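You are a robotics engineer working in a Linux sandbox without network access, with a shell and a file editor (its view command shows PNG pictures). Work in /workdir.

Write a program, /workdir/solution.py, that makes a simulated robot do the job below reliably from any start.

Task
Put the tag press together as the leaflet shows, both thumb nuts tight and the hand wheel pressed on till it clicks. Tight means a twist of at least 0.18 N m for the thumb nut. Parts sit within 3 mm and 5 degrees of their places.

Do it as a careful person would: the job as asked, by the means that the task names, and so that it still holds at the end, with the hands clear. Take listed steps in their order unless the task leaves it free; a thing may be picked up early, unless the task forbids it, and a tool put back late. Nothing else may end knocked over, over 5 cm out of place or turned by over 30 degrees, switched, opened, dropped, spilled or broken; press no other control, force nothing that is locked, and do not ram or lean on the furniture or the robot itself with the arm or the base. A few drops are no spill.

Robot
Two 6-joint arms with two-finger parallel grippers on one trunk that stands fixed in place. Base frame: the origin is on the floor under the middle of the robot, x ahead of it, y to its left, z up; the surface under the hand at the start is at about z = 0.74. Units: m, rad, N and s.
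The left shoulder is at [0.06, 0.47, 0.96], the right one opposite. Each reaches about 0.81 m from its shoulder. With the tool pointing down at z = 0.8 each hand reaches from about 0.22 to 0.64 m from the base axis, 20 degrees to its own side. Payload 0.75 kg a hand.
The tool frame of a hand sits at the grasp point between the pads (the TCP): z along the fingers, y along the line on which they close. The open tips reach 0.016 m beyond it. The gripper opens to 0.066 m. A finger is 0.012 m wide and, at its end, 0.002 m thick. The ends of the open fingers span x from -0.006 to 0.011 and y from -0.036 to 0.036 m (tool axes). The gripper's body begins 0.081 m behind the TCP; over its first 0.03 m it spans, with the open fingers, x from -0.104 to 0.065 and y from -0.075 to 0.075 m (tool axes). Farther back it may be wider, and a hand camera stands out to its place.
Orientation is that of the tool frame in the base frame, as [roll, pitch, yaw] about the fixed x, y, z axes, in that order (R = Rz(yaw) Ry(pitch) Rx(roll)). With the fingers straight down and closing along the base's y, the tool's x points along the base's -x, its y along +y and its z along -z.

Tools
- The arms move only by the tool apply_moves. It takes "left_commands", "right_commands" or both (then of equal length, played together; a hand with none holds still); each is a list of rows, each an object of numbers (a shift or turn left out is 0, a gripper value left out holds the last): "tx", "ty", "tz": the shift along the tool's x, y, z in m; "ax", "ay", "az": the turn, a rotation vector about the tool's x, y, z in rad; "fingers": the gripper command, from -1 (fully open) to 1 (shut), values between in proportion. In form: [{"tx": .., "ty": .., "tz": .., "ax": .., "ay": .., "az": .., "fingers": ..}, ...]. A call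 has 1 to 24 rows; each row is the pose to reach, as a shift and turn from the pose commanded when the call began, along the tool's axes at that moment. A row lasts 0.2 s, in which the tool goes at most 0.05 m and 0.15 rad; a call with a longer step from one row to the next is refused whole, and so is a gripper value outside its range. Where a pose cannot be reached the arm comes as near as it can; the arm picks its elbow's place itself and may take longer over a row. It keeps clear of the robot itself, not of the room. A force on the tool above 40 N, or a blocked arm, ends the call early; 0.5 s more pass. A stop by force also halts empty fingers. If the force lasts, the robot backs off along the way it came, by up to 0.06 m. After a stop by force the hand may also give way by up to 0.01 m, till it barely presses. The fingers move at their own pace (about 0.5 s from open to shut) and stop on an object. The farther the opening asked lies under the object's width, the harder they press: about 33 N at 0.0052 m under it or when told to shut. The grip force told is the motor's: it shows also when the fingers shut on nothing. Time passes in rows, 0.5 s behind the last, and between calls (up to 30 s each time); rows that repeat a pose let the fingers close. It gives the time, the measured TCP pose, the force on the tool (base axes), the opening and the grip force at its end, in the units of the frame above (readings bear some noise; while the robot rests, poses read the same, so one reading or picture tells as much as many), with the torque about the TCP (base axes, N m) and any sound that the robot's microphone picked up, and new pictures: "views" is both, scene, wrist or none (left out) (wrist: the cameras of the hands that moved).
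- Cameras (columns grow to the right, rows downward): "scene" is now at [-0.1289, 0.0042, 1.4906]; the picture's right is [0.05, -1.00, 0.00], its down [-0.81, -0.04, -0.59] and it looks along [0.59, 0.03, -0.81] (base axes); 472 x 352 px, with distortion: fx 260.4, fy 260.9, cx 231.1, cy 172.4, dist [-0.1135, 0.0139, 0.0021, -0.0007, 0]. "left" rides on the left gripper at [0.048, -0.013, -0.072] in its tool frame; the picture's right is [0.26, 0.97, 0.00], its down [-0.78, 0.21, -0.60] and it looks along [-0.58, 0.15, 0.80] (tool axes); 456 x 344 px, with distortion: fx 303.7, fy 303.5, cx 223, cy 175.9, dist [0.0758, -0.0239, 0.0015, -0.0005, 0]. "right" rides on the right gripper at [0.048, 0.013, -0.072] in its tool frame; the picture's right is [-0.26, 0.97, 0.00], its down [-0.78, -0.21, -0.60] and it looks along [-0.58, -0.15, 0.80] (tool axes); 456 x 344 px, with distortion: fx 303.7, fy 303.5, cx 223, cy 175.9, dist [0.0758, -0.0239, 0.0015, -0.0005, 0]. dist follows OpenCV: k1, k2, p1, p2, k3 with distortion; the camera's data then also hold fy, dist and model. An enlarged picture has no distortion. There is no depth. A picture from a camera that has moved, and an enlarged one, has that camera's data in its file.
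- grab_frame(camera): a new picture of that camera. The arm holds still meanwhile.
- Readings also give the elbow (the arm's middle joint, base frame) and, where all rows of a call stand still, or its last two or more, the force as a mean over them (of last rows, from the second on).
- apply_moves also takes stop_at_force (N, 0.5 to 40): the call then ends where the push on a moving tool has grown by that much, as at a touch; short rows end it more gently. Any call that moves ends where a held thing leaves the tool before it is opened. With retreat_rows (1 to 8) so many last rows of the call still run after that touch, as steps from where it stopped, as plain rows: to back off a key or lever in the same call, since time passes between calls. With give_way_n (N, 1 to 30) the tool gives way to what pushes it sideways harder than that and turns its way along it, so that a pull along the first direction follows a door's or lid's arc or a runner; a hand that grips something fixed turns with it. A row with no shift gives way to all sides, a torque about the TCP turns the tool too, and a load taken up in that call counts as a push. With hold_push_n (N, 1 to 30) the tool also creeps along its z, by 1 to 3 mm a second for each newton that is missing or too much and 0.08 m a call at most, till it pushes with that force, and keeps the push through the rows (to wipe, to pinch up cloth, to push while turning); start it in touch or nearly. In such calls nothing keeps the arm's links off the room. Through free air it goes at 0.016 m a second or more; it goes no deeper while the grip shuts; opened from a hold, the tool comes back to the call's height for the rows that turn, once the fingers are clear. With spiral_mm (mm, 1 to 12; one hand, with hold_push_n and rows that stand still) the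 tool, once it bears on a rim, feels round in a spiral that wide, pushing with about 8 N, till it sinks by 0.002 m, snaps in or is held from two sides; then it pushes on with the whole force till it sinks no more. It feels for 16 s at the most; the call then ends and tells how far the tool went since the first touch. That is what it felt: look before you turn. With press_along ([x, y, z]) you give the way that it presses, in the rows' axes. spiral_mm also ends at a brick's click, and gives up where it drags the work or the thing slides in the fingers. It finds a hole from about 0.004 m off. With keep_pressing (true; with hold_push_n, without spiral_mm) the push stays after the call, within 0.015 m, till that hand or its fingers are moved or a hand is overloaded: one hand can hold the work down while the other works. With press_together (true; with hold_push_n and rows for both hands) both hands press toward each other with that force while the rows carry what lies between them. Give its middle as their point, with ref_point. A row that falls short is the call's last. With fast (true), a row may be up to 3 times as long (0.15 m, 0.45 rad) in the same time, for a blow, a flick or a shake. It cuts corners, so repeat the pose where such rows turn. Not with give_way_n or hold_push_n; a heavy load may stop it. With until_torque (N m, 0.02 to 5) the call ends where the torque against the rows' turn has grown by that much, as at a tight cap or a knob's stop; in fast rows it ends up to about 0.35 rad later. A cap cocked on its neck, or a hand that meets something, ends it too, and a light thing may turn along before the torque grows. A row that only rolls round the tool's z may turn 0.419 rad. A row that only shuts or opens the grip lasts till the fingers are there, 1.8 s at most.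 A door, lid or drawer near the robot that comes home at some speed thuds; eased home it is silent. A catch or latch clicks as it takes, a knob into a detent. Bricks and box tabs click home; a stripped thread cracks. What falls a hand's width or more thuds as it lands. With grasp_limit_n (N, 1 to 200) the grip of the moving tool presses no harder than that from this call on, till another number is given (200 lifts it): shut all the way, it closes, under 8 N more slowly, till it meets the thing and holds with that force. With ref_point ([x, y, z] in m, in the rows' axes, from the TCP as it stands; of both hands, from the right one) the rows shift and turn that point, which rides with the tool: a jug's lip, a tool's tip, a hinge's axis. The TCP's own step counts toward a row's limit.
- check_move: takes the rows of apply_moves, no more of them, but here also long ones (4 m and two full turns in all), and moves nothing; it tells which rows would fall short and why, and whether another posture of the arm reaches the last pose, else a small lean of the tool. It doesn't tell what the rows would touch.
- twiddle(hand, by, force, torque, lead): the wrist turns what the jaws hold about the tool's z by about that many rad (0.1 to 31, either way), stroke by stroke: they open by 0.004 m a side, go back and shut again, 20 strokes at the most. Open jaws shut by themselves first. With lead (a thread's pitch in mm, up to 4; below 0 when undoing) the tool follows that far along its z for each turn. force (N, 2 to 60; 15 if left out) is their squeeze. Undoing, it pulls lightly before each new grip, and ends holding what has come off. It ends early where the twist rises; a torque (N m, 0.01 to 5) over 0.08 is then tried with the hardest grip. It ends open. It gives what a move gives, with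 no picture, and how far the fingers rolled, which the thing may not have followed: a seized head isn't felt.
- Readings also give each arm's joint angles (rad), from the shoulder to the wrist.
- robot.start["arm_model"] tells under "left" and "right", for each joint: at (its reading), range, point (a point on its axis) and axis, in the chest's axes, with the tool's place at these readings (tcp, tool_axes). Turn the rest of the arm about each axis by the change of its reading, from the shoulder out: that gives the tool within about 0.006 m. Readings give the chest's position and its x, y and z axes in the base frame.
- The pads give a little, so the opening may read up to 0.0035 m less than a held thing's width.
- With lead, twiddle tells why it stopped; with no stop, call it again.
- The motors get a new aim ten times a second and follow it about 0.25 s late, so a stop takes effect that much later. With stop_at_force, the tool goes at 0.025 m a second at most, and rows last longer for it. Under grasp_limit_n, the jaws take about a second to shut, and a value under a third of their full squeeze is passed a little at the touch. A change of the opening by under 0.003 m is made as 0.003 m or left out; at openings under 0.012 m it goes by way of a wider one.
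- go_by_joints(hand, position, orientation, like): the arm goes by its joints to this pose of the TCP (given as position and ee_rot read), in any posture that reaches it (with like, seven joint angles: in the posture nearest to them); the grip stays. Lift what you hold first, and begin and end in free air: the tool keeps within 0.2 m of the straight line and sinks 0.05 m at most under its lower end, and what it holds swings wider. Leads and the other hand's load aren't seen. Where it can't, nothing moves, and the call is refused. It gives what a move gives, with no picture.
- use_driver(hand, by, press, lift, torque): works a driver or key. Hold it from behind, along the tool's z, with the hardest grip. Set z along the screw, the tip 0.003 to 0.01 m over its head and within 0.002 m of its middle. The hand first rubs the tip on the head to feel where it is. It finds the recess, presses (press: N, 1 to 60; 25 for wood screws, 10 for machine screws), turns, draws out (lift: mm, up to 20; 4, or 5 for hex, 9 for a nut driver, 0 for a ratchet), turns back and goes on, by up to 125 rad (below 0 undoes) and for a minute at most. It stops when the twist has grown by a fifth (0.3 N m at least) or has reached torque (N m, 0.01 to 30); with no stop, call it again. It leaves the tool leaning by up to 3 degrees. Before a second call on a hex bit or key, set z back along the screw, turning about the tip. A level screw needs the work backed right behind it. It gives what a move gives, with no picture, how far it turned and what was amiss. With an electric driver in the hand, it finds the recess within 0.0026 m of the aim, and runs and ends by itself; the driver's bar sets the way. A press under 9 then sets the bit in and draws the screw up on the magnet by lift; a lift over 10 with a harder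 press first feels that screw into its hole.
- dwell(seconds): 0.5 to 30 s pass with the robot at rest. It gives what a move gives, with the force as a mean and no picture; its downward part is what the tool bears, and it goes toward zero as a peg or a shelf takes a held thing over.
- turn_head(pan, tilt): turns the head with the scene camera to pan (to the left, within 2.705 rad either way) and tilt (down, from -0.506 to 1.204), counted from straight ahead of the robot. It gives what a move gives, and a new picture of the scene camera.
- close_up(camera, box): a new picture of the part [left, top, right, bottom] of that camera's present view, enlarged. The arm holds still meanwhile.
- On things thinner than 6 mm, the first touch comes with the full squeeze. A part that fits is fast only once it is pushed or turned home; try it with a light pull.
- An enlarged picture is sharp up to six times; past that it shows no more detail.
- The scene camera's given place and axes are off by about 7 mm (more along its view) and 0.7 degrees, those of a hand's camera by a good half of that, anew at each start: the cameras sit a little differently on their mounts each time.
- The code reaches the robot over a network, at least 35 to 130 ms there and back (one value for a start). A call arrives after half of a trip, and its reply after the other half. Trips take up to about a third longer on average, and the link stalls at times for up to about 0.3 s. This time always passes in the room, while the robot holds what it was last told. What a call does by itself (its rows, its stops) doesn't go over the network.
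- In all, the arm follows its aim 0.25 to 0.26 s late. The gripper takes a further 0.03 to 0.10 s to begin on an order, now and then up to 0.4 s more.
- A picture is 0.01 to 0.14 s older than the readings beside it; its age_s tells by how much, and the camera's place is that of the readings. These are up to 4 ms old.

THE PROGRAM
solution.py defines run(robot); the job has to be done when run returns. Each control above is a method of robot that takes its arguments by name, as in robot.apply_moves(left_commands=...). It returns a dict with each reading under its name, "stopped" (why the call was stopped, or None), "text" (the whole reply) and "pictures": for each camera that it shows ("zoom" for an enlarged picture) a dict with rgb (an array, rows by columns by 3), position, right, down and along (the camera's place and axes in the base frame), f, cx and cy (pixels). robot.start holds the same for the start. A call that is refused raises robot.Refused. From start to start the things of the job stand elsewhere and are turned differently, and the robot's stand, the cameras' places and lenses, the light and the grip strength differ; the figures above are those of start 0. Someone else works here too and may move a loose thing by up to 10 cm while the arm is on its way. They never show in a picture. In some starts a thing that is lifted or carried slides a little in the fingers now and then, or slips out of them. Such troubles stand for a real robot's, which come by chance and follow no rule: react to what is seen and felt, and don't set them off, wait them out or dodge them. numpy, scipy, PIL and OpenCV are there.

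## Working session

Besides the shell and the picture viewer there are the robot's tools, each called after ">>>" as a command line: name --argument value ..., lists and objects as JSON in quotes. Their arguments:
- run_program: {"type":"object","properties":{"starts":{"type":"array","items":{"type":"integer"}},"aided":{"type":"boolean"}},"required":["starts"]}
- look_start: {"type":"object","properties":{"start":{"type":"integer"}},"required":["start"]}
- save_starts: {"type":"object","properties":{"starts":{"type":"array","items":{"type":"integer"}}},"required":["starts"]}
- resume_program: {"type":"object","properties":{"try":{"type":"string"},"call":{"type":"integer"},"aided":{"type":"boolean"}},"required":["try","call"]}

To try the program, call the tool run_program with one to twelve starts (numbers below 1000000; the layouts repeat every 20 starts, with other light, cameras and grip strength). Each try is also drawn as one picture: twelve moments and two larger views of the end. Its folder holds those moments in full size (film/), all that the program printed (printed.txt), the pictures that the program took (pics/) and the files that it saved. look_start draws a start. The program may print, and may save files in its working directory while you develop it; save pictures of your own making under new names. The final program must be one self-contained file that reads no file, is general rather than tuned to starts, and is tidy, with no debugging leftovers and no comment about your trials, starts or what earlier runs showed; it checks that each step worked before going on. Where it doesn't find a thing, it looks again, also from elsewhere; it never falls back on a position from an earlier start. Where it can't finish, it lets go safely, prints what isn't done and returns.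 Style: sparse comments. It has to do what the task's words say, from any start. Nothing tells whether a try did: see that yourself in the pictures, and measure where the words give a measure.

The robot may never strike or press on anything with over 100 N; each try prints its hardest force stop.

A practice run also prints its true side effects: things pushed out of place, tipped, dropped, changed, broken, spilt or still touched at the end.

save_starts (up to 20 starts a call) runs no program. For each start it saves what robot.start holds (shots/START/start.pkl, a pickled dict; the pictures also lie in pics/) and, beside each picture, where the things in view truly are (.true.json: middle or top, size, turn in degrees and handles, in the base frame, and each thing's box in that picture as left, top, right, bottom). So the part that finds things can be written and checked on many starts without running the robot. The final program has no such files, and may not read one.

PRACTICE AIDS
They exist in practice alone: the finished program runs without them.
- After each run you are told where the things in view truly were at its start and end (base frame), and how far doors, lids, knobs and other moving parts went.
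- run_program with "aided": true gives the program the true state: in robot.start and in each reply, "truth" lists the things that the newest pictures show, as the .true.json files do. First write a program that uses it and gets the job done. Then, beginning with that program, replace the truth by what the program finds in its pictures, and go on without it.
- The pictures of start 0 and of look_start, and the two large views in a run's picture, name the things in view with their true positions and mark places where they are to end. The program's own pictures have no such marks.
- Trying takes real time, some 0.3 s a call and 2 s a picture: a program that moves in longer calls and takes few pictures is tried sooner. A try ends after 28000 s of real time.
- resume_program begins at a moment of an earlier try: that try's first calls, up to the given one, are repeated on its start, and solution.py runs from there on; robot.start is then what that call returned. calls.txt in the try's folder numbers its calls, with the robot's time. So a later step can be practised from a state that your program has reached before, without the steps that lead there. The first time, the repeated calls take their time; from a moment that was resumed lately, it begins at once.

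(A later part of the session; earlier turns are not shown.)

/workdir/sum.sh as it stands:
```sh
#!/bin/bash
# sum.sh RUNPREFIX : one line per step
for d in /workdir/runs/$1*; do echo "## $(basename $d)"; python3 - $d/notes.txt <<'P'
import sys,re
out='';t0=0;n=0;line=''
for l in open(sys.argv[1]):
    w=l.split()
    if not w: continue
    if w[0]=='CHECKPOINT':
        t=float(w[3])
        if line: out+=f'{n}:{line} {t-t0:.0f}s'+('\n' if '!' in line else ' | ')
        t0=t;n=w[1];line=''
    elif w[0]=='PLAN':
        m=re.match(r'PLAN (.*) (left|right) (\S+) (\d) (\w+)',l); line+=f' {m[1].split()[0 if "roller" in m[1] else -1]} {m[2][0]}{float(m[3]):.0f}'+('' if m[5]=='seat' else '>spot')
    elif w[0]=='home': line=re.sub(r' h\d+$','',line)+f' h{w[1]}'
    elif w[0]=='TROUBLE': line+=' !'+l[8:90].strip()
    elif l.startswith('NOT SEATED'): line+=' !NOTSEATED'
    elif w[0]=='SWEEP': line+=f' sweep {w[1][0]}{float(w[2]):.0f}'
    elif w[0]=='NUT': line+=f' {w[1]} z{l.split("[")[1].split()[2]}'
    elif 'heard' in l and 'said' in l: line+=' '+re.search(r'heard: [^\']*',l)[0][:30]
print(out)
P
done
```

```bash
cd /workdir && cat src/k_job.py
```

```text
# ---------------------------------------------------------------- the steps of the job

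class Assembly(Handling):
    def line_up(self, arm, goal):
        """Brings the held part before its seat, by what the cameras show."""
        kind = arm.held.kind
        self.sight_near(arm, carried(arm, goal, -kind.way * (kind.rims[0] + 20)))
        self.travel(arm, carried(arm, goal, -kind.way * (kind.rims[0] + 20)))
        arm.move(carried(arm, goal, -kind.way * (kind.rims[0] + 12)), 4)
        self.watch(arm)

    def withdraw(self, arm, goal):
        kind = arm.held.kind
        out = kind.rims[0] + 14 + astray(arm, goal) @ kind.way
        if out > 0 and np.linalg.norm(np.cross(astray(arm, goal), kind.way)) < 15:
            arm.move(pose(-kind.way * out) @ arm.tool(), 5, 0 * EZ)

    def insert(self, arm, goal):
        """Brings the held part to its seat; where it is held up, it is drawn back and aimed anew."""
        kind = arm.held.kind
        way, across, home = kind.way, align(-EZ, kind.way)[:, :2], 7 if kind is WHEEL else 1.7
        self.tried.append((arm, carried(arm, goal, 0 * way)))
        self.line_up(arm, goal)
        misses, nearest, shift = [], np.inf, 0 * way
        for tries in range(1, 31):
            stuck = self.feed(arm, goal, way, kind.rims, shift)
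            if -astray(arm, goal) @ way < home or tries % 3 == 1:
                if self.watch(arm) > 2:
                    misses, stuck = [], []
                    T = carried(arm, goal, 0 * way)
                    if min(self.hand_gaps(arm, T, arm.width)) < -1 or not np.isfinite(arm.strain(T, 3)):
                        raise Trouble(f'the {kind.name} has slid in the fingers')
            short, sideways = -astray(arm, goal) @ way, astray(arm, goal) @ across
            note('  home' if short < home else '  held up', tries, short, sideways, 'aimed', shift @ across)  #dev
            if short < home:
                if (np.abs(sideways) < CENTRED.get(kind, np.inf) * (1 + tries / 12)).all():
                    return
                stuck = []
            if short < nearest - 3:
                misses, nearest = [], short
            misses += stuck
            shift = across @ likely_opening([astray(arm, goal, q) @ across for q in misses], (kind is not BED, 1))
            if tries % 10:
                arm.move(carried(arm, goal, shift - way * (short + 10)), 4, 0 * way)
            else:
                self.withdraw(arm, goal)
                self.track_frame()
                self.line_up(arm, goal)
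        raise Trouble(f'the {kind.name} does not go in')

    def inspect(self, arm, part):
        """Looks whether a part that was let go lies in its seat, or short of it."""
        kind, view = part.kind, arm.look()
        self.sight(arm, view)
        shot = self.shot(arm, view, self.things(part))
        shots = [shot, (self.close_up_of(part.T[:3, 3]), self.camera, shot[2] + [(arm.hand()[1], arm.tool(), 5)])]
        play = (0.5 + 3 * EX * (kind is BED)) * (1 - np.abs(kind.way))
        home = refine(shots, kind.shape, part.T, spread(play + 0.1, 0.8))
        short = max((refine(shots, kind.shape, pose(-kind.way * d) @ part.T, spread(play + 1, 2))
                     for d in np.arange(4, kind.rims[0] + 5, 4)), key=lambda fit: fit.score)
        fit = short if 0.85 * short.score > home.score and (part.T - short.T)[:3, 3] @ kind.way > 4.2 else home
        for view, cam, others in shots: snap('inspect', view, cam, [(kind.shape, fit.T, others)], f'{home.score:.2f} {short.score:.2f} {fit.count} {dg(offset(fit.T, part.T)).round(1)}')  #dev
        if fit.score < 0.25:
            raise Trouble(f'the {kind.name} is not to be seen in its seat')
        part.T = fit.T
        self.take_as_seated(part)
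        if part.seat is None: note('NOT SEATED')  #dev

    def fit_part(self, kind):
        """Takes one part to its seat, or to a spot from which it can be taken there."""
        move = self.fetch(kind)
        if not move:
            return
        arm, part = move.arm, move.part
        goal = self.best_turn(arm, move.to.T, move.to.role)
        if goal is None:
            raise Trouble(f'the {kind.name} sits badly in the fingers')
        if move.to.role != 'seat':
            self.put_down(arm, goal)
            return
        try:
            self.insert(arm, goal)
            if kind is WHEEL:
                self.press_on(arm, part)
        except Slipped:
            if np.linalg.norm(np.cross(astray(arm, goal), kind.way)) > 6:
                raise
        except Trouble:
            self.withdraw(arm, goal)
            raise
        self.let_go(arm, goal)
        arm.move(pose(-kind.way * 12) @ arm.tool(), 4)
        arm.move(pose(-kind.way * max(kind.rims[0], 20)) @ goal @ inv(arm.in_hand), 8)
        if part.fast:
            self.take_as_seated(part)
        else:
            self.inspect(arm, part)

    def grip_nut(self, arm, nut, grip):
        """Shuts the fingers squarely on a nut that lies between them."""
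        for _ in range(3):
            shot = self.shot(arm, arm.look(), [(self.press, WORLD)])
            fit = search(shot, NUT.shape, [nut.T], 24, spread((4, 4, 0.4), (0.1, 0.1, 5)), keep=3)[0]
            off = twist(inv(fit.T @ grip) @ arm.tool())
            snap('nut', shot[0], shot[1], [(NUT.shape, fit.T, shot[2])], f'{fit.score:.2f} {fit.count} {dg(offset(fit.T, nut.T)).round(1)} {dg(off).round(1)}')  #dev
            if fit.score < 0.3:
                raise Trouble('the thumb nut is not between the fingers')
            nut.T = pose(fit.T[:3, 3], rot(EZ * yaw_of(fit.T)))
            if (np.abs(off) < (3, 2.4, 3, 0.15, 0.15, 0.15)).all() and abs(arm.tool()[2, :3] @ off[:3]) < 2.2:
                break
            arm.move(raised(nut.T @ grip, 8), 7)
            arm.move(nut.T @ grip, 5)
        arm.open_to(0)
        if abs(arm.width - 27) > 3.5:
            raise Trouble('the fingers missed the thumb nut')

    @staticmethod
    def stroke(arm, nut, angle):
        """Turns the gripped nut clockwise by up to this angle. Returns how far, and whether it stood up to the twist."""
        axis, start, left = pose(nut.T[:3, 3]), arm.tool(), max(nut.T[2, 3] - NUT_HOME, 0)
        moved = lambda a: raised(axis @ turn(EZ, -a) @ inv(axis), -min(a * PITCH / (2 * np.pi), left))
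        step, pace = (7.5 * DEG, 50) if left > 2.5 else (5 * DEG, 30)
        angles = np.linspace(0, angle, round(angle / step) + 1)[1:]
        path = [arm.joints(arm.within_reach(moved(a) @ start)) for a in angles]
        rows, limit = arm.rows_along(arm.aims_for(path, -2 * EZ), pace), TWIST
        for some in np.array_split(rows, (len(rows) + 21) // 22):
            if stopped := arm.play(some, until_torque=limit):
                arm.ease()
                break
            limit = float(np.clip(TWIST + 0.17 - arm.moment[2], 0.12, TWIST))
        angle = angles[np.abs(np.array(path) - arm.q).sum(1).argmin()]
        done = moved(angle)
        note('stroke', nut.T[2, 3], yaw_of(inv(done)) / DEG % 360, tw(inv(done @ start) @ arm.tool()), arm.force, arm.moment, arm.width, arm.robot.t)  #dev
        nut.T = done @ nut.T
        if arm.width < 23 or np.linalg.norm((done @ start - arm.tool())[:3, 3]) > 8:
            raise Trouble('the hand has left the thumb nut')
        return angle, bool(stopped) and 'torque' in stopped

    def tighten(self, nut):
        """Turns a nut down stroke by stroke, till it has twice stood up to the twist."""
        arm, grip, first, sweep = best_sweep(self, nut.T[:3, 3])
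        if not arm.sightings:
            self.calibrate(arm)
        note('SWEEP', arm.name, sweep / DEG, tw(first @ grip))  #dev
        at_start = lambda T: NUT.nearest(pose(T[:3, 3], rot(EZ * yaw_of(T))), first @ turn(EZ, -11 * DEG))
        self.tried.append((arm, first @ grip))
        arm.set_opening(NUT_OPENING)
        for T in (viewing(first @ grip, nut.T), backed(first @ grip, 25)):
            self.travel(arm, T)
            self.locate(arm, nut, known=True)
        if np.linalg.norm((nut.T - NUT.seats[nut.seat])[:2, 3]) > 7:
            nut.seat = None
            raise Trouble('the thumb nut has come off its stud')
        nut.T, stands = at_start(nut.T), 0
        arm.move(nut.T @ grip, 6)
        for _ in range(int(20 * np.pi / sweep) + 2):
            self.grip_nut(arm, nut, grip)
            turned = wrap(yaw_of(first) - yaw_of(nut.T))
            while stands < 2 and sweep - turned > 20 * DEG:
                angle, stood = self.stroke(arm, nut, sweep - turned)
                turned, stands = turned + angle, (1 + stands * (angle < 25 * DEG)) * stood
            arm.open_to(NUT_OPENING)
            if stands > 1:
                break
            nut.T = at_start(nut.T)
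            back = turned - wrap(yaw_of(first) - yaw_of(nut.T))
            marks = np.r_[back / DEG - 8:20:-20, 12, 5, 0]
            arm.run([arm.joints(arm.within_reach(nut.T @ turn(EZ, -a * DEG) @ grip)) for a in marks], 100)
        arm.move(backed(arm.tool(), 30))
        self.locate(arm, nut, known=True)
        note('NUT', stands > 1, tw(nut.T))  #dev
        if stands < 2 or nut.T[2, 3] > NUT_HOME + 2.5:
            raise Trouble('the thumb nut is not tight')
        nut.fast = True

    def brace(self, arm):
        """Sets the fingertips against the posts, opposite the wheel, so that the frame can't slide."""
        options = []
        for pitch in np.arange(15, 56, 5) * DEG:
            for way in SIDES:
                tips = (0, 50 + 5 * np.sin(pitch), REST + 22)
                T = backed(Grip(tips, way * EX, rot(EX * pitch) @ -EY, 0).T, 8)
                if min(self.hand_gaps(arm, backed(T, 7), 44)) > 2:
                    options.append((max(arm.strain(T), arm.strain(backed(T, 45))) + abs(pitch - 0.6), len(options), T))
        if not options or not np.isfinite(min(options)[0]):
            raise Trouble('the frame cannot be held')
        T = min(options)[2]
        if not arm.sightings:
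            self.calibrate(arm)
        arm.set_opening(44)
        self.travel(arm, backed(T, 45))
        self.sight(arm, arm.look(), wide=True)
        arm.move(backed(T, 10), 7)
        arm.move(T, 4, -8 * EY)
        note('brace', tw(T), tw(inv(T) @ arm.tool()), arm.force)  #dev

    def press_on(self, arm, wheel):
        """Pushes the wheel harder and harder, till it clicks."""
        other = next(a for a in self.arms if a is not arm)
        arm.busy, arm.heard = True, ''
        self.brace(other)
        start = arm.tool()
        for _ in range(20):
            wheel.fast = 'snap' in arm.heard or 'click' in arm.heard
            if wheel.fast or -arm.force[1] > 35 or (arm.tool() - start)[1, 3] > 16:
                break
            stopped = arm.push_more(3 * EY)
            note('  press', dg(offset(arm.tool(), start)), arm.force, arm.reply[f'{other.name}_mean force'])  #dev
            if stopped:
                break
        wheel.fast = 'snap' in arm.heard or 'click' in arm.heard
        arm.ease()
        other.play([other.aim])
        other.ease()
        if not wheel.fast:
            raise Trouble('the hand wheel did not click')

    def clear(self):
        """Empties both hands and takes them out of the way."""
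        for arm in self.arms:
            arm.busy = False
        for arm in sorted(self.arms, key=lambda a: a.held is None):
            arm.play([arm.aim])
            if arm.has_lost_hold():
                arm.held = None
            elif arm.held:
                self.set_aside(arm)
            elif self.origin is not None and apply(arm.tool(), PAD)[2] < 150:
                arm.open_to(arm.width + 8)
                arm.move(backed(arm.tool(), 15), 7)
            self.park(arm)

    def take_stock(self):
        self.clear()
        if self.origin is None:
            self.set_origin(self.find_frame())
        else:
            self.track_frame()
        self.survey()

    def next_step(self):
        """The first thing in the leaflet's order that is still to do, as words and as an action."""
        for kind in KINDS:
            seated = [p for p in self.seated() if p.kind is kind]
            for part in seated:
                if kind is NUT and not part.fast:
                    return 'a thumb nut is not tight', lambda: self.tighten(part)
                if kind is WHEEL and not part.fast:
                    part.seat = None
                    return self.next_step()
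            if len(seated) < len(kind.seats):
                return f'a {kind.name} is not in its place', lambda: self.fit_part(kind)
        return None

    def assemble(self):
        """Returns what could not be done, or None."""
        in_order, tries, progress = False, 0, -1
        while step := self.next_step():
            state = sum(1 + p.fast for p in self.seated())
            tries += 1
            if state > progress:
                tries, progress, self.tried = 0, state, []
            if tries > 12:
                return step[0]
            try:
                if not in_order:
                    self.take_stock()
                    in_order = True
                checkpoint(self); note('=====', step[0])  #dev
                step[1]()
            except Exception as trouble:
                note('TROUBLE', trouble, '' if isinstance(trouble, Trouble) else traceback.format_exc())  #dev
                print(f'Trying again: {trouble}')
                in_order = False
        return None

    def work(self):
        undone = self.assemble()
        checkpoint(self)  #dev
        for _ in range(3):
            try:
                self.clear()
                break
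            except Exception as trouble:
                note('TROUBLE', trouble, '' if isinstance(trouble, Trouble) else traceback.format_exc())  #dev
                print(f'The hands are not yet clear: {trouble}')
        print(f'Not finished: {undone}, and the steps after it are not done.' if undone else 'The press is assembled.')


def run(robot):
    robot = Counting(robot)  #dev
    if SAVED: return restore(robot, SAVED).work()  #dev
    Assembly(robot).work()
```

```bash
cd /workdir && grep -n -B22 -A6 TROUBLE runs/032_start28/notes.txt | cut -c1-220; echo ------; grep -n -B14 -A12 TROUBLE runs/032_start30/notes.txt | cut -c1-220; echo -----; grep -n -B10 -A14 TROUBLE runs/032_start37/notes.txt | cut -c1-200
```

```text
228-  [s072_hold] 0.48 0.47 162 [ 0.  -0.  -0.1  0.   1.  -0. ]
229-  [s073_sight] 0.49 164 [ 0.2 -0.7  0.5 -0.2 -0.   0.3]
230-  home 2 -0.28 [ 0.56 -0.37] aimed [0. 0.]
231-  [s074_sight] 0.41 346 [ 0.4  0.  -0.6 -0.  -0.3  0.2]
232-  [s075_inspect] 0.47 0.50 322 [ 0.2 -0.7  0.  -1.3 -0.  -0.1]
233-  [s076_inspect] 0.47 0.50 322 [ 0.2 -0.7  0.  -1.3 -0.  -0.1]
234-CHECKPOINT 208 t 349.90 cpu 61.54 06:19:32
235-===== a brass block is not in its place
236-PLAN brass block left 3.90 1 seat [ 0.  43.  89.5] grip [ -2.9   0.   18.5 180.    0.    0. ] tool [-127.    -53.9    27.72   61.53  168.43    0.76]
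237-travel left [-146.81  -38.06   82.5    61.53  168.43    0.76] height 120
238-track 0.16 1490 [-2.16 -3.25 -0.    0.   -0.   -1.97]
239-  [s077_sight] 0.50 445 [-0.   1.8  1.4  0.7  0.1  0. ]
240-  locate 0.63 330 other 0.63 330 True
241-  lying 0.60 0.63 [-0.32  0.03  0.49 -0.54  1.24 -0.07]
242-  ways [(np.float64(0.62), np.float64(1.0)), (np.float64(0.541), np.float64(-1.0))]
243-  [s078_locate] 0.62 325 [-0.3 -0.  -0.6  0.2 -0.1  0.3]
244-travel left [-127.73  -54.19   55.13   61.07  168.61    1.13] height 50
245-  lying 0.53 0.60 [-0.64 -0.42  0.74 -2.93  2.78  0.15]
246-  [s079_locate] 0.53 281 [ 0.   0.  -0.1 -0.5  0.8 -0.4]
247-  approach [-1.33 -0.44 -3.15  0.02 -0.38 -0.05] [ 0.81 -1.85  2.75]
248-  approach [-0.74 -0.53 -2.33  0.14 -0.27  0.06] [-0.14 -0.48  2.93]
249-GRASP brass block miss [-0.74 -0.53 -2.33  0.14 -0.27  0.06] after [-0.58 -0.03 -1.83  0.03 -0.27  0.12] width 0.00 20.40 24.20
250:TROUBLE the fingers missed the brass block 
251-travel left [-179.45  331.14  252.71    4.35  177.73    1.47] height 0
252-track 0.56 1527 [ 0.64 -0.36 -0.    0.    0.   -0.03]
253-survey bridge 0.84 281 [  88.86 -160.25   13.1    -0.13    0.39   -0.13] taken
254-survey hand wheel 0.58 460 [  29.21 -305.92   19.97   43.74   -3.18  -13.99] taken
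255-survey brass block 0.71 310 [-117.56 -113.61    9.22   -0.81   -0.79  142.62] taken
256-survey brass block 0.66 301 [ -82.46 -220.49    9.     -0.47   -0.24   34.46] taken
------
448-stroke 116.95 119.82 [-1.67 -2.96  1.05  0.15 -0.26  0.13] [-9.7   6.63  0.42] [-0.01 -0.25  0.16] 25.80 884.60
449-  [s172_nut] 0.53 177 [-0.1  0.4 -0.1 -0.   0.   0.7] [0.2 0.3 0.5 0.2 0.2 1. ]
450-stroke 116.46 120.70 [-2.41 -2.02  1.45  0.19 -0.09  0.25] [-13.62  11.45   3.13] [-0.01 -0.14  0.13] 26.80 900.80
451-  [s173_nut] 0.50 175 [-0.  -0.2  0.   0.   0.   2. ] [-7.   0.1 -1.7  1.5 -0.3  0.7]
452-  [s174_nut] 0.53 177 [ 0.6 -0.4  0.3  0.  -0.   0. ] [-0.8 -0.3 -1.7  0.1 -0.1 -0.1]
453-stroke 116.36 122.02 [-1.79 -2.66  2.13  0.74 -0.14  0.21] [-11.85  10.19   3.86] [-0.02 -0.32  0.17] 26.20 918.10
454-  [s175_nut] 0.54 177 [-0.8  0.2 -0.3  0.  -0.  -2. ] [-3.5  2.7 -2.5 -1.2 -0.  -1.8]
455-  [s176_nut] 0.52 177 [ 0.1  0.2 -0.1  0.   0.  -0.1] [-0.8 -0.   0.6 -0.2 -0.1  0. ]
456-  said left ['stopped in row 6 (left hand): the torque grew by the amount asked; the commanded pose is now the measured one']
457-stroke 115.64 24.57 [ 0.8   0.56  0.21 -0.27  0.38 -0.27] [-1.58  0.17  0.93] [-0.01  0.06  0.2 ] 25.60 932.80
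458-  said left ['stopped in row 3 (left hand): the torque grew by the amount asked; the commanded pose is now the measured one']
459-stroke 115.64 44.23 [-5.65 -2.7   3.39  1.14 -1.79  2.28] [-1.38 -0.06 -1.43] [-0.1   0.   -0.03] 24.50 941.00
460-  said left ['stopped in row 9 (left hand): the torque grew by the amount asked; the commanded pose is now the measured one']
461-stroke 115.64 24.57 [-14.34  -7.68   4.53   0.75  -1.57   3.05] [ 2.9  -2.74 -0.36] [0.06 0.04 0.03] 0.00 945.80
462:TROUBLE the hand has left the thumb nut 
463-travel left [-179.2   387.34  253.89   -7.74 -176.38   -6.9 ] height 140
464-track 0.61 1312 [-0.45 -1.15 -0.    0.    0.   -0.72]
465-survey hand wheel 0.69 488 [ -55.68 -245.98   21.96   -0.15    0.01    1.83] taken
466-survey thumb nut 0.72 179 [ -76.1  -128.41    6.97   -0.07   -0.04    5.3 ] taken
467-survey thumb nut 0.17 212 [ 107.71  476.29    8.18   32.66 -105.11 -108.38] 
468-  [s177_survey] 
469-  [s178_survey] 
470-  [s179_survey] 
471-CHECKPOINT 540 t 955.40 cpu 110.46 06:33:49
472-===== a thumb nut is not tight
473-SWEEP right 120.00 [  22.37  -46.31  129.35 -131.55   83.81   41.48]
474-travel right [  45.41  -95.73  158.31 -131.55   83.81   41.48] height 0
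-----
385-===== a thumb nut is not in its place
386-PLAN thumb nut right 2.82 1 seat [ 20. -43. 123.] grip [ -1.42  -0.38  13.88 176.5   23.24 -15.44] tool [ -33.9  -184.86   20.96  116.83  126.94  -10.04]
387-travel right [ -36.76 -150.14   70.76  116.83  126.94  -10.04] height 140
388-track 0.61 1406 [ 0.65  0.32 -0.   -0.   -0.    0.09]
389-  locate 0.79 177 other 0.77 177 True
390-  lying 0.75 0.79 [ 0.01  0.43  0.42  1.22  0.13 -0.13]
391-  [s126_locate] 0.75 177 [-0.5 -1.5  0.5 -0.7 -0.   1.5]
392-travel right [ -34.88 -181.08   49.01  114.71  128.    -10.62] height 0
393-  lying 0.10 0.10 [-0.67 -3.67 -2.27  3.05  0.27 -2.43]
394-  [s127_locate] 0.10 176 [-9.9 -8.7  0.6  0.5 -0.1 -2.3]
395:TROUBLE the thumb nut is not where it was seen 
396-travel right [-228.59 -363.58  253.29   -1.78  179.6    -4.16] height 0
397-track 0.61 1404 [ 0.66  0.34 -0.   -0.   -0.    0.12]
398-survey hand wheel 0.70 490 [  19.35 -277.01   21.89   -0.2    -0.53    4.53] taken
399-survey thumb nut 0.70 180 [  49.57 -239.27    7.3     0.31    0.72   20.52] taken
400-survey thumb nut 0.45 133 [-164.41 -151.28    5.32    0.29  -39.01    0.22] taken
401-survey thumb nut 0.15 234 [155.49 380.01   8.02  87.59  17.23  17.48] 
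402-  [s128_survey] 
403-  [s129_survey] 
404-  [s130_survey] 
405-CHECKPOINT 373 t 663.60 cpu 119.04 06:26:04
406-===== a thumb nut is not in its place
407-PLAN thumb nut right 2.81 1 seat [ 20. -43. 123.] grip [ -1.42  -0.38  13.88 176.5   23.24 -15.44] tool [  50.95 -238.47   21.17  -52.11  162.93    5.16]
408-travel right [  23.11 -258.97   71.15  -52.11  162.93    5.16] height 0
409-track 0.61 1404 [ 0.66  0.34 -0.   -0.   -0.    0.12]
```

>>> run_program --starts '[21,42,24,29,31,32,34,35]'

```text
start 21: the program ran to its end; ended at 1340 s after 676 calls; force stops 0; side effects: none; picture: runs/033_start21/film.png
truly, at the start (base frame, m): forked bearing middle [0.366, 0.05, 0.772], turned 28.0 degrees; brass pressure block middle [0.474, -0.292, 0.755], turned 138.0 degrees; forked bearing middle [0.344, 0.156, 0.772], turned 52.0 degrees; brass pressure block middle [0.384, -0.317, 0.755], turned -168.0 degrees; black roller middle [0.415, 0.115, 0.76], turned 0.0 degrees; steel roller middle [0.475, 0.105, 0.76], turned 1.0 degrees; press bed plate middle [0.54, 0.122, 0.76], turned 0.0 degrees; press bridge middle [0.538, -0.22, 0.76], turned -90.0 degrees; thumb nut middle [0.317, -0.298, 0.754], turned 127.0 degrees; thumb nut middle [0.325, -0.232, 0.754], turned 172.0 degrees; hand wheel middle [0.317, -0.108, 0.76], turned -110.0 degrees; tag press frame middle [0.45, -0.06, 0.807], turned -90.0 degrees; tag press board middle [0.44, -0.06, 0.748], turned -90.0 degrees; tag press leaflet middle [0.702, -0.048, 0.873], turned -90.0 degrees
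truly, at the end (base frame, m): forked bearing middle [0.446, -0.098, 0.796], turned -93.0 degrees; forked bearing middle [0.45, -0.012, 0.796], turned -93.0 degrees; brass pressure block middle [0.45, -0.012, 0.835], turned 87.0 degrees; black roller middle [0.448, -0.056, 0.785], turned -3.0 degrees; steel roller middle [0.448, -0.065, 0.821], turned -3.0 degrees; press bed plate middle [0.449, -0.055, 0.803], turned 87.0 degrees; press bridge middle [0.449, -0.056, 0.85], turned -93.0 degrees; thumb nut middle [0.43, -0.012, 0.862], turned -93.0 degrees; thumb nut middle [0.466, -0.1, 0.862], turned 145.0 degrees; hand wheel middle [0.444, -0.133, 0.821], turned 177.0 degrees; tea towel middle [0.643, 0.377, 0.762], its own corners [[0.779, 0.391, 0.741], [0.659, 0.439, 0.741], [0.516, 0.293, 0.741], [0.623, 0.431, 0.77]], 20% lying open
Trying again: the brass block is not where it was seen
The press is assembled.

start 42: the program ran to its end; ended at 1284 s after 646 calls; force stops 0; side effects: none; picture: runs/033_start42/film.png
truly, at the start (base frame, m): forked bearing middle [0.356, 0.051, 0.772], turned 178.0 degrees; brass pressure block middle [0.305, -0.271, 0.755], turned 177.0 degrees; forked bearing middle [0.347, 0.176, 0.772], turned -148.0 degrees; brass pressure block middle [0.33, -0.224, 0.755], turned -72.0 degrees; black roller middle [0.415, 0.115, 0.76], turned 0.0 degrees; steel roller middle [0.475, 0.105, 0.76], turned 1.0 degrees; press bed plate middle [0.54, 0.122, 0.76], turned 0.0 degrees; press bridge middle [0.538, -0.22, 0.76], turned -90.0 degrees; thumb nut middle [0.316, -0.033, 0.754], turned 29.0 degrees; thumb nut middle [0.435, -0.237, 0.754], turned -8.0 degrees; hand wheel middle [0.347, -0.337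, 0.76], turned 80.0 degrees; tag press frame middle [0.45, -0.06, 0.807], turned -90.0 degrees; tag press board middle [0.44, -0.06, 0.748], turned -90.0 degrees; tag press leaflet middle [0.73, -0.064, 0.873], turned -84.0 degrees; tea towel middle [0.643, 0.377, 0.762], its own corners [[0.779, 0.391, 0.741], [0.659, 0.439, 0.741], [0.516, 0.293, 0.741], [0.623, 0.431, 0.77]], 20% lying open
truly, at the end (base frame, m): forked bearing middle [0.451, -0.103, 0.796], turned 90.0 degrees; brass pressure block middle [0.451, -0.016, 0.835], turned -90.0 degrees; forked bearing middle [0.451, -0.016, 0.796], turned 90.0 degrees; brass pressure block middle [0.45, -0.103, 0.835], turned -90.0 degrees; black roller middle [0.451, -0.06, 0.785], turned 180.0 degrees; steel roller middle [0.451, -0.071, 0.821], turned 0.0 degrees; press bed plate middle [0.451, -0.06, 0.803], turned 90.0 degrees; press bridge middle [0.564, -0.094, 0.755], turned -101.0 degrees; thumb nut middle [0.316, -0.033, 0.754], turned 29.0 degrees; thumb nut middle [0.435, -0.237, 0.754], turned -8.0 degrees; hand wheel middle [0.347, -0.337, 0.76], turned 80.0 degrees; tea towel middle [0.643, 0.377, 0.762], its own corners [[0.779, 0.391, 0.741], [0.659, 0.439, 0.741], [0.516, 0.293, 0.741], [0.623, 0.431, 0.77]], 20% lying open
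Trying again: the bridge slipped out of the fingers
Trying again: no grip was found for the bridge
Trying again: no grip was found for the bridge
Trying again: no grip was found for the bridge
Trying again: no grip was found for the bridge
Trying again: no grip was found for the bridge
Trying again: no grip was found for the bridge
Trying again: no grip was found for the bridge
Trying again: no grip was found for the bridge
Trying again: no grip was found for the bridge
Trying again: no grip was found for the bridge
Trying again: no grip was found for the bridge
Trying again: no grip was found for the bridge
Not finished: a bridge is not in its place, and the steps after it are not done.

start 24: the program ran to its end; ended at 1326 s after 698 calls; force stops 0; side effects: none; picture: runs/033_start24/film.png
truly, at the start (base frame, m): forked bearing middle [0.349, 0.288, 0.772], turned 71.0 degrees; brass pressure block middle [0.522, -0.224, 0.755], turned -96.0 degrees; forked bearing middle [0.349, 0.131, 0.772], turned 94.0 degrees; brass pressure block middle [0.399, -0.225, 0.755], turned 161.0 degrees; black roller middle [0.415, 0.215, 0.76], turned 0.0 degrees; steel roller middle [0.475, 0.204, 0.76], turned 1.0 degrees; press bed plate middle [0.54, 0.222, 0.76], turned 0.0 degrees; press bridge middle [0.538, -0.12, 0.76], turned -90.0 degrees; thumb nut middle [0.464, -0.16, 0.754], turned -47.0 degrees; thumb nut middle [0.385, -0.132, 0.754], turned -127.0 degrees; hand wheel middle [0.315, 0.033, 0.76], turned 44.0 degrees; tag press frame middle [0.45, 0.04, 0.807], turned -90.0 degrees; tag press board middle [0.44, 0.04, 0.748], turned -90.0 degrees; tea towel middle [0.643, 0.477, 0.762], its own corners [[0.779, 0.491, 0.741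], [0.659, 0.539, 0.741], [0.516, 0.393, 0.741], [0.623, 0.53, 0.77]], 20% lying open; tag press leaflet middle [0.727, 0.013, 0.873], turned -93.0 degrees
truly, at the end (base frame, m): brass pressure block middle [0.455, 0.077, 0.835], turned 89.0 degrees; forked bearing middle [0.455, 0.078, 0.796], turned -91.0 degrees; black roller middle [0.454, 0.035, 0.785], turned -1.0 degrees; steel roller middle [0.454, 0.024, 0.821], turned -1.0 degrees; press bed plate middle [0.454, 0.035, 0.803], turned 89.0 degrees; press bridge middle [0.453, 0.035, 0.85], turned -91.0 degrees; thumb nut middle [0.473, -0.009, 0.862], turned -91.0 degrees; thumb nut middle [0.435, 0.078, 0.862], turned -31.0 degrees; hand wheel middle [0.453, -0.043, 0.821], turned -1.0 degrees; tea towel middle [0.643, 0.477, 0.762], its own corners [[0.779, 0.491, 0.741], [0.659, 0.539, 0.741], [0.516, 0.393, 0.741], [0.623, 0.53, 0.77]], 20% lying open
The press is assembled.

start 29: the program ran to its end; ended at 1352 s after 720 calls; force stops 0; side effects: none; picture: runs/033_start29/film.png
truly, at the start (base frame, m): forked bearing middle [0.345, 0.165, 0.772], turned -90.0 degrees; brass pressure block middle [0.467, -0.238, 0.755], turned 84.0 degrees; forked bearing middle [0.359, 0.238, 0.772], turned -143.0 degrees; brass pressure block middle [0.305, -0.187, 0.755], turned 0.0 degrees; black roller middle [0.415, 0.215, 0.76], turned 0.0 degrees; steel roller middle [0.475, 0.204, 0.76], turned 1.0 degrees; press bed plate middle [0.54, 0.222, 0.76], turned 0.0 degrees; press bridge middle [0.538, -0.12, 0.76], turned -90.0 degrees; thumb nut middle [0.319, -0.092, 0.754], turned 10.0 degrees; thumb nut middle [0.326, -0.024, 0.754], turned -77.0 degrees; hand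 wheel middle [0.431, -0.118, 0.76], turned 158.0 degrees; tag press frame middle [0.45, 0.04, 0.807], turned -90.0 degrees; tag press board middle [0.44, 0.04, 0.748], turned -90.0 degrees; tea towel middle [0.643, 0.477, 0.762], its own corners [[0.779, 0.491, 0.741], [0.659, 0.539, 0.741], [0.516, 0.393, 0.741], [0.623, 0.53, 0.77]], 20% lying open; tag press leaflet middle [0.723, 0.068, 0.873], turned -86.0 degrees
truly, at the end (base frame, m): forked bearing middle [0.453, 0.078, 0.796], turned -90.0 degrees; brass pressure block middle [0.453, -0.009, 0.835], turned -90.0 degrees; forked bearing middle [0.453, -0.009, 0.796], turned 90.0 degrees; brass pressure block middle [0.453, 0.077, 0.835], turned 90.0 degrees; black roller middle [0.454, 0.035, 0.785], turned 0.0 degrees; steel roller middle [0.454, 0.025, 0.821], turned 0.0 degrees; press bed plate middle [0.454, 0.034, 0.803], turned -90.0 degrees; press bridge middle [0.453, 0.034, 0.85], turned -90.0 degrees; thumb nut middle [0.473, -0.009, 0.862], turned -125.0 degrees; thumb nut middle [0.433, 0.077, 0.862], turned -119.0 degrees; hand wheel middle [0.454, -0.043, 0.821], turned 0.0 degrees
The press is assembled.

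start 31: the program ran to its end; ended at 1471 s after 781 calls; force stops 0; side effects: none; picture: runs/033_start31/film.png
truly, at the start (base frame, m): forked bearing middle [0.357, 0.156, 0.772], turned 149.0 degrees; brass pressure block middle [0.315, -0.036, 0.755], turned -46.0 degrees; forked bearing middle [0.339, 0.268, 0.772], turned -119.0 degrees; brass pressure block middle [0.307, 0.18, 0.755], turned -9.0 degrees; black roller middle [0.415, 0.215, 0.76], turned -1.0 degrees; steel roller middle [0.475, 0.204, 0.76], turned 1.0 degrees; press bed plate middle [0.54, 0.222, 0.76], turned 0.0 degrees; press bridge middle [0.538, -0.12, 0.76], turned -90.0 degrees; thumb nut middle [0.341, -0.096, 0.754], turned -146.0 degrees; thumb nut middle [0.423, -0.094, 0.754], turned 25.0 degrees; hand wheel middle [0.337, -0.238, 0.76], turned 120.0 degrees; tag press frame middle [0.45, 0.04, 0.807], turned -90.0 degrees; tag press board middle [0.44, 0.04, 0.748], turned -90.0 degrees; tea towel middle [0.643, 0.477, 0.762], its own corners [[0.779, 0.491, 0.741], [0.659, 0.539, 0.741], [0.516, 0.393, 0.741], [0.623, 0.53, 0.77]], 20% lying open; tag press leaflet middle [0.735, 0.047, 0.873], turned -83.0 degrees
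truly, at the end (base frame, m): forked bearing middle [0.453, -0.005, 0.796], turned 90.0 degrees; brass pressure block middle [0.453, 0.081, 0.835], turned -90.0 degrees; forked bearing middle [0.453, 0.081, 0.796], turned 90.0 degrees; brass pressure block middle [0.452, -0.005, 0.835], turned -91.0 degrees; black roller middle [0.453, 0.037, 0.785], turned 180.0 degrees; steel roller middle [0.453, 0.028, 0.821], turned 0.0 degrees; press bed plate middle [0.454, 0.038, 0.803], turned 90.0 degrees; press bridge middle [0.453, 0.038, 0.85], turned -90.0 degrees; thumb nut middle [0.433, 0.081, 0.862], turned 176.0 degrees; thumb nut middle [0.472, -0.006, 0.862], turned -70.0 degrees; hand wheel middle [0.453, -0.04, 0.821], turned 180.0 degrees; tea towel middle [0.643, 0.477, 0.762], its own corners [[0.779, 0.491, 0.741], [0.659, 0.539, 0.741], [0.516, 0.393, 0.741], [0.623, 0.53, 0.77]], 20% lying open
The press is assembled.

start 32: the program ran to its end; ended at 1357 s after 723 calls; force stops 0; side effects: none; picture: runs/033_start32/film.png
truly, at the start (base frame, m): forked bearing middle [0.361, 0.171, 0.772], turned -37.0 degrees; brass pressure block middle [0.329, 0.047, 0.755], turned 63.0 degrees; forked bearing middle [0.337, 0.241, 0.772], turned 109.0 degrees; brass pressure block middle [0.309, -0.089, 0.755], turned 58.0 degrees; black roller middle [0.415, 0.215, 0.76], turned -1.0 degrees; steel roller middle [0.475, 0.204, 0.76], turned 1.0 degrees; press bed plate middle [0.54, 0.222, 0.76], turned 0.0 degrees; press bridge middle [0.538, -0.12, 0.76], turned -90.0 degrees; thumb nut middle [0.531, -0.208, 0.754], turned 39.0 degrees; thumb nut middle [0.387, -0.096, 0.754], turned -28.0 degrees; hand wheel middle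 [0.412, -0.161, 0.76], turned -172.0 degrees; tag press frame middle [0.45, 0.04, 0.807], turned -90.0 degrees; tag press board middle [0.44, 0.04, 0.748], turned -90.0 degrees; tea towel middle [0.643, 0.477, 0.762], its own corners [[0.779, 0.491, 0.741], [0.659, 0.539, 0.741], [0.516, 0.393, 0.741], [0.623, 0.53, 0.77]], 20% lying open; tag press leaflet middle [0.715, 0.04, 0.873], turned -89.0 degrees
truly, at the end (base frame, m): forked bearing middle [0.449, 0.083, 0.796], turned 89.0 degrees; brass pressure block middle [0.449, 0.082, 0.835], turned 89.0 degrees; forked bearing middle [0.448, -0.004, 0.796], turned -91.0 degrees; brass pressure block middle [0.448, -0.004, 0.835], turned -91.0 degrees; black roller middle [0.449, 0.04, 0.785], turned -1.0 degrees; steel roller middle [0.449, 0.03, 0.821], turned -1.0 degrees; press bed plate middle [0.449, 0.039, 0.803], turned 89.0 degrees; press bridge middle [0.449, 0.039, 0.85], turned -91.0 degrees; thumb nut middle [0.468, -0.004, 0.862], turned 55.0 degrees; thumb nut middle [0.429, 0.083, 0.862], turned 17.0 degrees; hand wheel middle [0.448, -0.038, 0.821], turned -1.0 degrees
The press is assembled.

start 34: the program ran to its end; ended at 1349 s after 724 calls; force stops 0; side effects: none; picture: runs/033_start34/film.png
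truly, at the start (base frame, m): forked bearing middle [0.362, 0.072, 0.772], turned -58.0 degrees; brass pressure block middle [0.296, -0.224, 0.755], turned 107.0 degrees; forked bearing middle [0.345, 0.125, 0.772], turned -90.0 degrees; brass pressure block middle [0.466, -0.182, 0.755], turned 114.0 degrees; black roller middle [0.415, 0.115, 0.76], turned 0.0 degrees; steel roller middle [0.475, 0.104, 0.76], turned 1.0 degrees; press bed plate middle [0.54, 0.122, 0.76], turned 0.0 degrees; press bridge middle [0.538, -0.22, 0.76], turned -90.0 degrees; thumb nut middle [0.343, -0.308, 0.754], turned -168.0 degrees; thumb nut middle [0.312, -0.122, 0.754], turned -89.0 degrees; hand wheel middle [0.411, -0.311, 0.76], turned 6.0 degrees; tag press frame middle [0.45, -0.06, 0.807], turned -90.0 degrees; tag press board middle [0.44, -0.06, 0.748], turned -90.0 degrees; tag press leaflet middle [0.713, -0.071, 0.873], turned -94.0 degrees
truly, at the end (base frame, m): forked bearing middle [0.44, -0.093, 0.796], turned -95.0 degrees; brass pressure block middle [0.44, -0.093, 0.835], turned 86.0 degrees; forked bearing middle [0.447, -0.007, 0.796], turned -95.0 degrees; brass pressure block middle [0.447, -0.007, 0.835], turned 86.0 degrees; black roller middle [0.443, -0.05, 0.785], turned -5.0 degrees; steel roller middle [0.442, -0.061, 0.821], turned -5.0 degrees; press bed plate middle [0.445, -0.05, 0.803], turned 86.0 degrees; press bridge middle [0.444, -0.05, 0.85], turned -94.0 degrees; thumb nut middle [0.427, -0.005, 0.862], turned 90.0 degrees; thumb nut middle [0.46, -0.094, 0.862], turned -130.0 degrees; hand wheel middle [0.437, -0.128, 0.821], turned 175.0 degrees; tea towel middle [0.643, 0.377, 0.762], its own corners [[0.779, 0.391, 0.741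], [0.659, 0.439, 0.741], [0.516, 0.293, 0.741], [0.623, 0.43, 0.77]], 20% lying open
Trying again: the hand wheel did not click
The press is assembled.

start 35: the program ran to its end; ended at 1536 s after 806 calls; force stops 0; side effects: none; picture: runs/033_start35/film.png
truly, at the start (base frame, m): forked bearing middle [0.367, 0.159, 0.772], turned 59.0 degrees; brass pressure block middle [0.301, 0.06, 0.755], turned 175.0 degrees; forked bearing middle [0.342, 0.207, 0.772], turned 7.0 degrees; brass pressure block middle [0.351, -0.176, 0.755], turned 93.0 degrees; black roller middle [0.415, 0.215, 0.76], turned 0.0 degrees; steel roller middle [0.475, 0.204, 0.76], turned 1.0 degrees; press bed plate middle [0.54, 0.222, 0.76], turned 0.0 degrees; press bridge middle [0.538, -0.12, 0.76], turned -90.0 degrees; thumb nut middle [0.567, -0.214, 0.754], turned 80.0 degrees; thumb nut middle [0.325, -0.229, 0.754], turned -117.0 degrees; hand wheel middle [0.352, -0.117, 0.76], turned -158.0 degrees; tag press frame middle [0.45, 0.04, 0.807], turned -90.0 degrees; tag press board middle [0.44, 0.04, 0.748], turned -90.0 degrees; tag press leaflet middle [0.727, 0.016, 0.873], turned -85.0 degrees
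truly, at the end (base frame, m): forked bearing middle [0.455, 0.076, 0.796], turned -90.0 degrees; brass pressure block middle [0.455, 0.076, 0.835], turned 89.0 degrees; forked bearing middle [0.454, -0.01, 0.796], turned -90.0 degrees; brass pressure block middle [0.454, -0.01, 0.835], turned -90.0 degrees; black roller middle [0.455, 0.033, 0.785], turned 0.0 degrees; steel roller middle [0.454, 0.023, 0.821], turned 0.0 degrees; press bed plate middle [0.455, 0.033, 0.803], turned 89.0 degrees; press bridge middle [0.455, 0.034, 0.85], turned -91.0 degrees; thumb nut middle [0.474, -0.01, 0.862], turned 180.0 degrees; thumb nut middle [0.435, 0.076, 0.862], turned 160.0 degrees; hand wheel middle [0.454, -0.044, 0.821], turned -180.0 degrees
Trying again: the black roller has slid in the fingers
Trying again: the black roller has slid in the fingers
The press is assembled.
```

```bash
cd /workdir && ./sum.sh 033 | cut -c1-700; grep -n -B22 -A32 -m1 TROUBLE runs/033_start42/notes.txt | cut -c1-220
```

```text
## 033_start21
9: bearing r3 h1 106s | 57: bearing l4 h1 94s | 110: black l6>spot 70s | 134: black r3 h4 83s | 184: plate l9 h1 59s | 217: steel l4 h2 66s | 253: block r4 !the brass block is not where it was seen 27s
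266: block r4 h1 56s | 296: block r5 h1 63s | 331: bridge r5 h1 58s | 362: nut r3 h1 43s | 391: sweep r300 True z115.62 178s | 451: nut r3 h5 82s | 500: sweep r180 True z115.46 254s | 625: wheel r2 h1 heard: snap 72s | 
## 033_start24
9: bearing l3 h1 113s | 62: bearing l3 h1 60s | 102: black l4 h2 77s | 145: plate l8 h1 56s | 179: steel l3 h1 47s | 211: block r5 h1 79s | 254: block r7>spot 48s | 277: block l4 h1 58s | 313: bridge r6 h1 48s | 343: nut r3 h1 42s | 371: sweep r120 True z115.36 336s | 540: nut r4 h2 60s | 576: sweep l300 True z114.98 195s | 644: wheel r2 h1 heard: snap 77s | 
## 033_start29
9: bearing l3 h1 102s | 58: bearing l4 h1 61s | 98: black l4 h1 65s | 133: plate l8 h1 57s | 167: steel l3 h1 50s | 198: block r5 h1 78s | 240: block r7>spot 43s | 262: block l4 h1 61s | 298: bridge r6 h2 57s | 332: nut l2 h4 71s | 375: sweep l300 True z114.01 202s | 450: nut r3 h2 57s | 486: sweep r120 True z115.03 352s | 670: wheel r2 h1 heard: snap 69s | 
## 033_start31
9: bearing l3 h2 116s | 67: bearing l3 h2 72s | 110: black l4 h1 68s | 146: plate l8 h1 !NOTSEATED 60s
181: plate l9 h1 58s | 215: steel l3 h4 71s | 259: block l4 h1 64s | 293: block l5 h1 54s | 326: bridge r6 h1 80s | 371: nut r3 h6 101s | 426: sweep r120 True z114.59 358s | 609: nut l4 h2 54s | 643: sweep l300 True z115.93 183s | 713: wheel r2 h4 heard: snap 103s | 
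## 033_start32
9: bearing l3 h1 107s | 59: bearing l3 h2 75s | 104: black l4 h1 68s | 140: plate l8 h1 59s | 175: steel l3 h2 58s | 212: block l4 h1 56s | 244: block r5 h2 108s | 298: bridge r6 h1 53s | 329: nut r3 nut r4 h2 59s | 368: sweep l90 True z114.54 369s | 575: nut r4 h2 54s | 609: sweep l300 True z114.68 187s | 671: wheel r3 h1 heard: snap 72s | 
## 033_start34
9: bearing r3 h1 99s | 56: bearing l4 h2 91s | 109: black l5>spot 61s | 131: black r3 h1 52s | 166: plate l10 h1 61s | 199: steel l4 h2 58s | 232: block r4 h1 56s | 264: block r5 h1 46s | 296: bridge r4 h2 64s | 333: nut r3 h1 44s | 364: sweep r300 True z115.86 181s | 436: nut r3 h1 39s | 464: sweep r150 True z114.55 285s | 607: wheel r2 h2 !the hand wheel did not click 111s
673: wheel r3 h1 heard: snap 73s | 
## 033_start35
9: bearing l3 h5 137s | 79: bearing l3 h1 58s | 116: black l3 !the black roller has slid in the fingers 123s
184: black l5 !the black roller has slid in the fingers 88s
227: black l6 h1 88s | 264: plate l8 h2 65s | 302: steel l3 h1 50s | 334: block l4 h1 56s | 367: block r5 h1 79s | 413: bridge r6 h1 51s | 443: nut r3 h1 59s | 477: sweep r120 True z115.4 310s | 635: nut r4 h2 52s | 669: sweep l300 True z114.52 196s | 741: wheel r2 h4 heard: snap 94s | 
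## 033_start42
9: bearing r3 h1 99s | 58: bearing l4 h1 91s | 109: black l6>spot 67s | 132: black r3 h1 57s | 167: plate l10 h1 59s | 201: steel l4 h4 84s | 247: block r4 h1 56s | 279: block r5 h1 52s | 312: bridge r5 !the bridge slipped out of the fingers 44s
338: bridge r10 !no grip was found for the bridge 55s
364: bridge r8 !no grip was found for the bridge 55s
390: bridge r10 !no grip was found for the bridge 53s
416: bridge r32 !no grip was found for the bridge 56s
442: bridge r29 !no grip was found for the bridge 57s
468: bridge r19 !no grip was found for the bridge 53s
494: bridge r18 !no grip was found for the bridge 55s
520: bridge r26 bridge r37 !no grip was found for the bridge 61s
550: bridge r18 !no grip was found for the bridge 54s
576: bridge r18 !no grip was found for the bridge 56s
602: bridge r26 !no grip was found for the bridge 55s
628: bridge r17 !no grip was found for the bridge 44s

336-  [s107_sight] 0.47 223 [ 0.1  0.4 -0.2 -0.1  0.   0.2]
337-  home 1 0.38 [0.07 0.61] aimed [0. 0.]
338-  [s108_sight] 0.50 373 [-0.2 -0.1 -0.1 -0.   0.  -0.2]
339-  [s109_inspect] 0.62 0.82 113 [ 0.1  0.1  0.1 -1.2  0.1 -0.4]
340-  [s110_inspect] 0.62 0.82 113 [ 0.1  0.1  0.1 -1.2  0.1 -0.4]
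341-CHECKPOINT 312 t 573.40 cpu 107.33 07:10:42
342-===== a bridge is not in its place
343-PLAN bridge right 4.59 1 seat [  0.   0. 104.] grip [  0.   -14.9   15.   127.28 127.28   0.  ] tool [  88.49 -175.13   28.88  127.57  126.38   -1.1 ]
344-travel right [  89.03 -137.46   83.35  127.57  126.38   -1.1 ] height 165
345-track 0.58 1693 [ 0.55  0.16  0.   -0.    0.    0.01]
346-  locate 0.72 212 other 0.72 212 True
347-  lying 0.72 0.72 [ 0.01  0.02  0.08  0.09 -0.04 -0.01]
348-  [s111_locate] 0.72 212 [-0.1 -0.1  0.   0.6 -0.2  0.5]
349-travel right [  88.49 -163.28   56.72  127.18  127.18   -0.17] height 0
350-  lying 0.84 0.85 [ 0.    0.02  0.06  0.06 -0.15 -0.  ]
351-  [s112_locate] 0.84 130 [-0.  -0.1  0.   0.   0.2 -0.1]
352-  approach [-0.15  0.52 -0.64 -0.18 -0.09  0.03] [-0.35 -0.14  2.36]
353-GRASP bridge miss [-0.15  0.52 -0.64 -0.18 -0.09  0.03] after [-0.06  0.41 -0.52 -0.07  0.03  0.03] width 55.30 56 33.10
354-  [s113_hold] 0.83 0.83 125 [ 0.4 -0.1  0.3 -0.  -0.  -0.1]
355-sight_near 130.26 [25.   -0.04 -4.98 -0.   22.   -0.  ]
356-travel right [   0.09   21.6   166.37 -115.28 -115.11  -22.43] height 140
357-  said right ['stopped in row 12 (right hand): the held thing left the tool; the commanded pose is now the measured one']
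358:TROUBLE the bridge slipped out of the fingers 
359-travel right [-179.05 -363.08  254.66   -5.75  178.63   -2.39] height 0
360-track 0.59 1693 [ 0.55  0.17  0.   -0.   -0.    0.02]
361-survey bridge 0.25 136 [112.88 -35.09   6.48   6.12   3.76 168.6 ] 
362-survey hand wheel 0.70 487 [-102.95 -277.76   21.82   -0.28   -0.47   -9.32] taken
363-survey thumb nut 0.72 178 [ -13.8  -177.93    7.16   -0.14   -0.07  -11.1 ] taken
364-survey thumb nut 0.66 178 [-133.78   26.98    7.64   -0.23   -0.77    3.7 ] taken
365-survey thumb nut 0.16 213 [155.99 380.61   8.08  85.91  20.04  19.99] 
366-  [s114_survey] 
367-  [s115_survey] 
368-  [s116_survey] 
369-survey bridge 0.25 136 [112.88 -35.09   6.48   6.12   3.76 168.6 ] 
370-survey hand wheel 0.70 487 [-102.95 -277.76   21.82   -0.28   -0.47   -9.32] taken
371-survey thumb nut 0.72 178 [ -13.8  -177.93    7.16   -0.14   -0.07  -11.1 ] taken
372-survey thumb nut 0.66 178 [-133.78   26.98    7.64   -0.23   -0.77    3.7 ] taken
373-survey thumb nut 0.37 219 [ 154.75 -582.46    8.1    38.36  104.32  103.22] 
374-  [s117_survey] 
375-  [s118_survey] 
376-  [s119_survey] 
377-CHECKPOINT 338 t 617.40 cpu 130.12 07:11:55
378-===== a bridge is not in its place
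379-survey bridge 0.25 136 [112.84 -35.07   6.48   5.98   3.82 168.61] 
380-survey hand wheel 0.68 490 [-102.99 -277.76   21.9    -0.43   -0.37   -1.91] taken
381-survey thumb nut 0.71 178 [ -13.8  -177.91    7.17   -0.14   -0.12  -11.53] taken
382-survey thumb nut 0.66 178 [-133.75   26.98    7.59   -0.12   -0.98    3.26] taken
383-survey thumb nut 0.18 218 [155.75 380.37   8.13  85.96  19.87  19.44] 
384-  [s120_survey] 
385-  [s121_survey] 
386-  [s122_survey] 
387-survey bridge 0.25 136 [112.84 -35.07   6.48   5.98   3.82 168.61] 
388-survey hand wheel 0.70 487 [-102.88 -277.67   21.89   -0.25   -0.41    2.71] taken
389-survey thumb nut 0.71 178 [ -13.8  -177.91    7.17   -0.14   -0.12  -11.53] taken
390-survey thumb nut 0.66 178 [-133.75   26.98    7.59   -0.12   -0.98    3.26] taken
```

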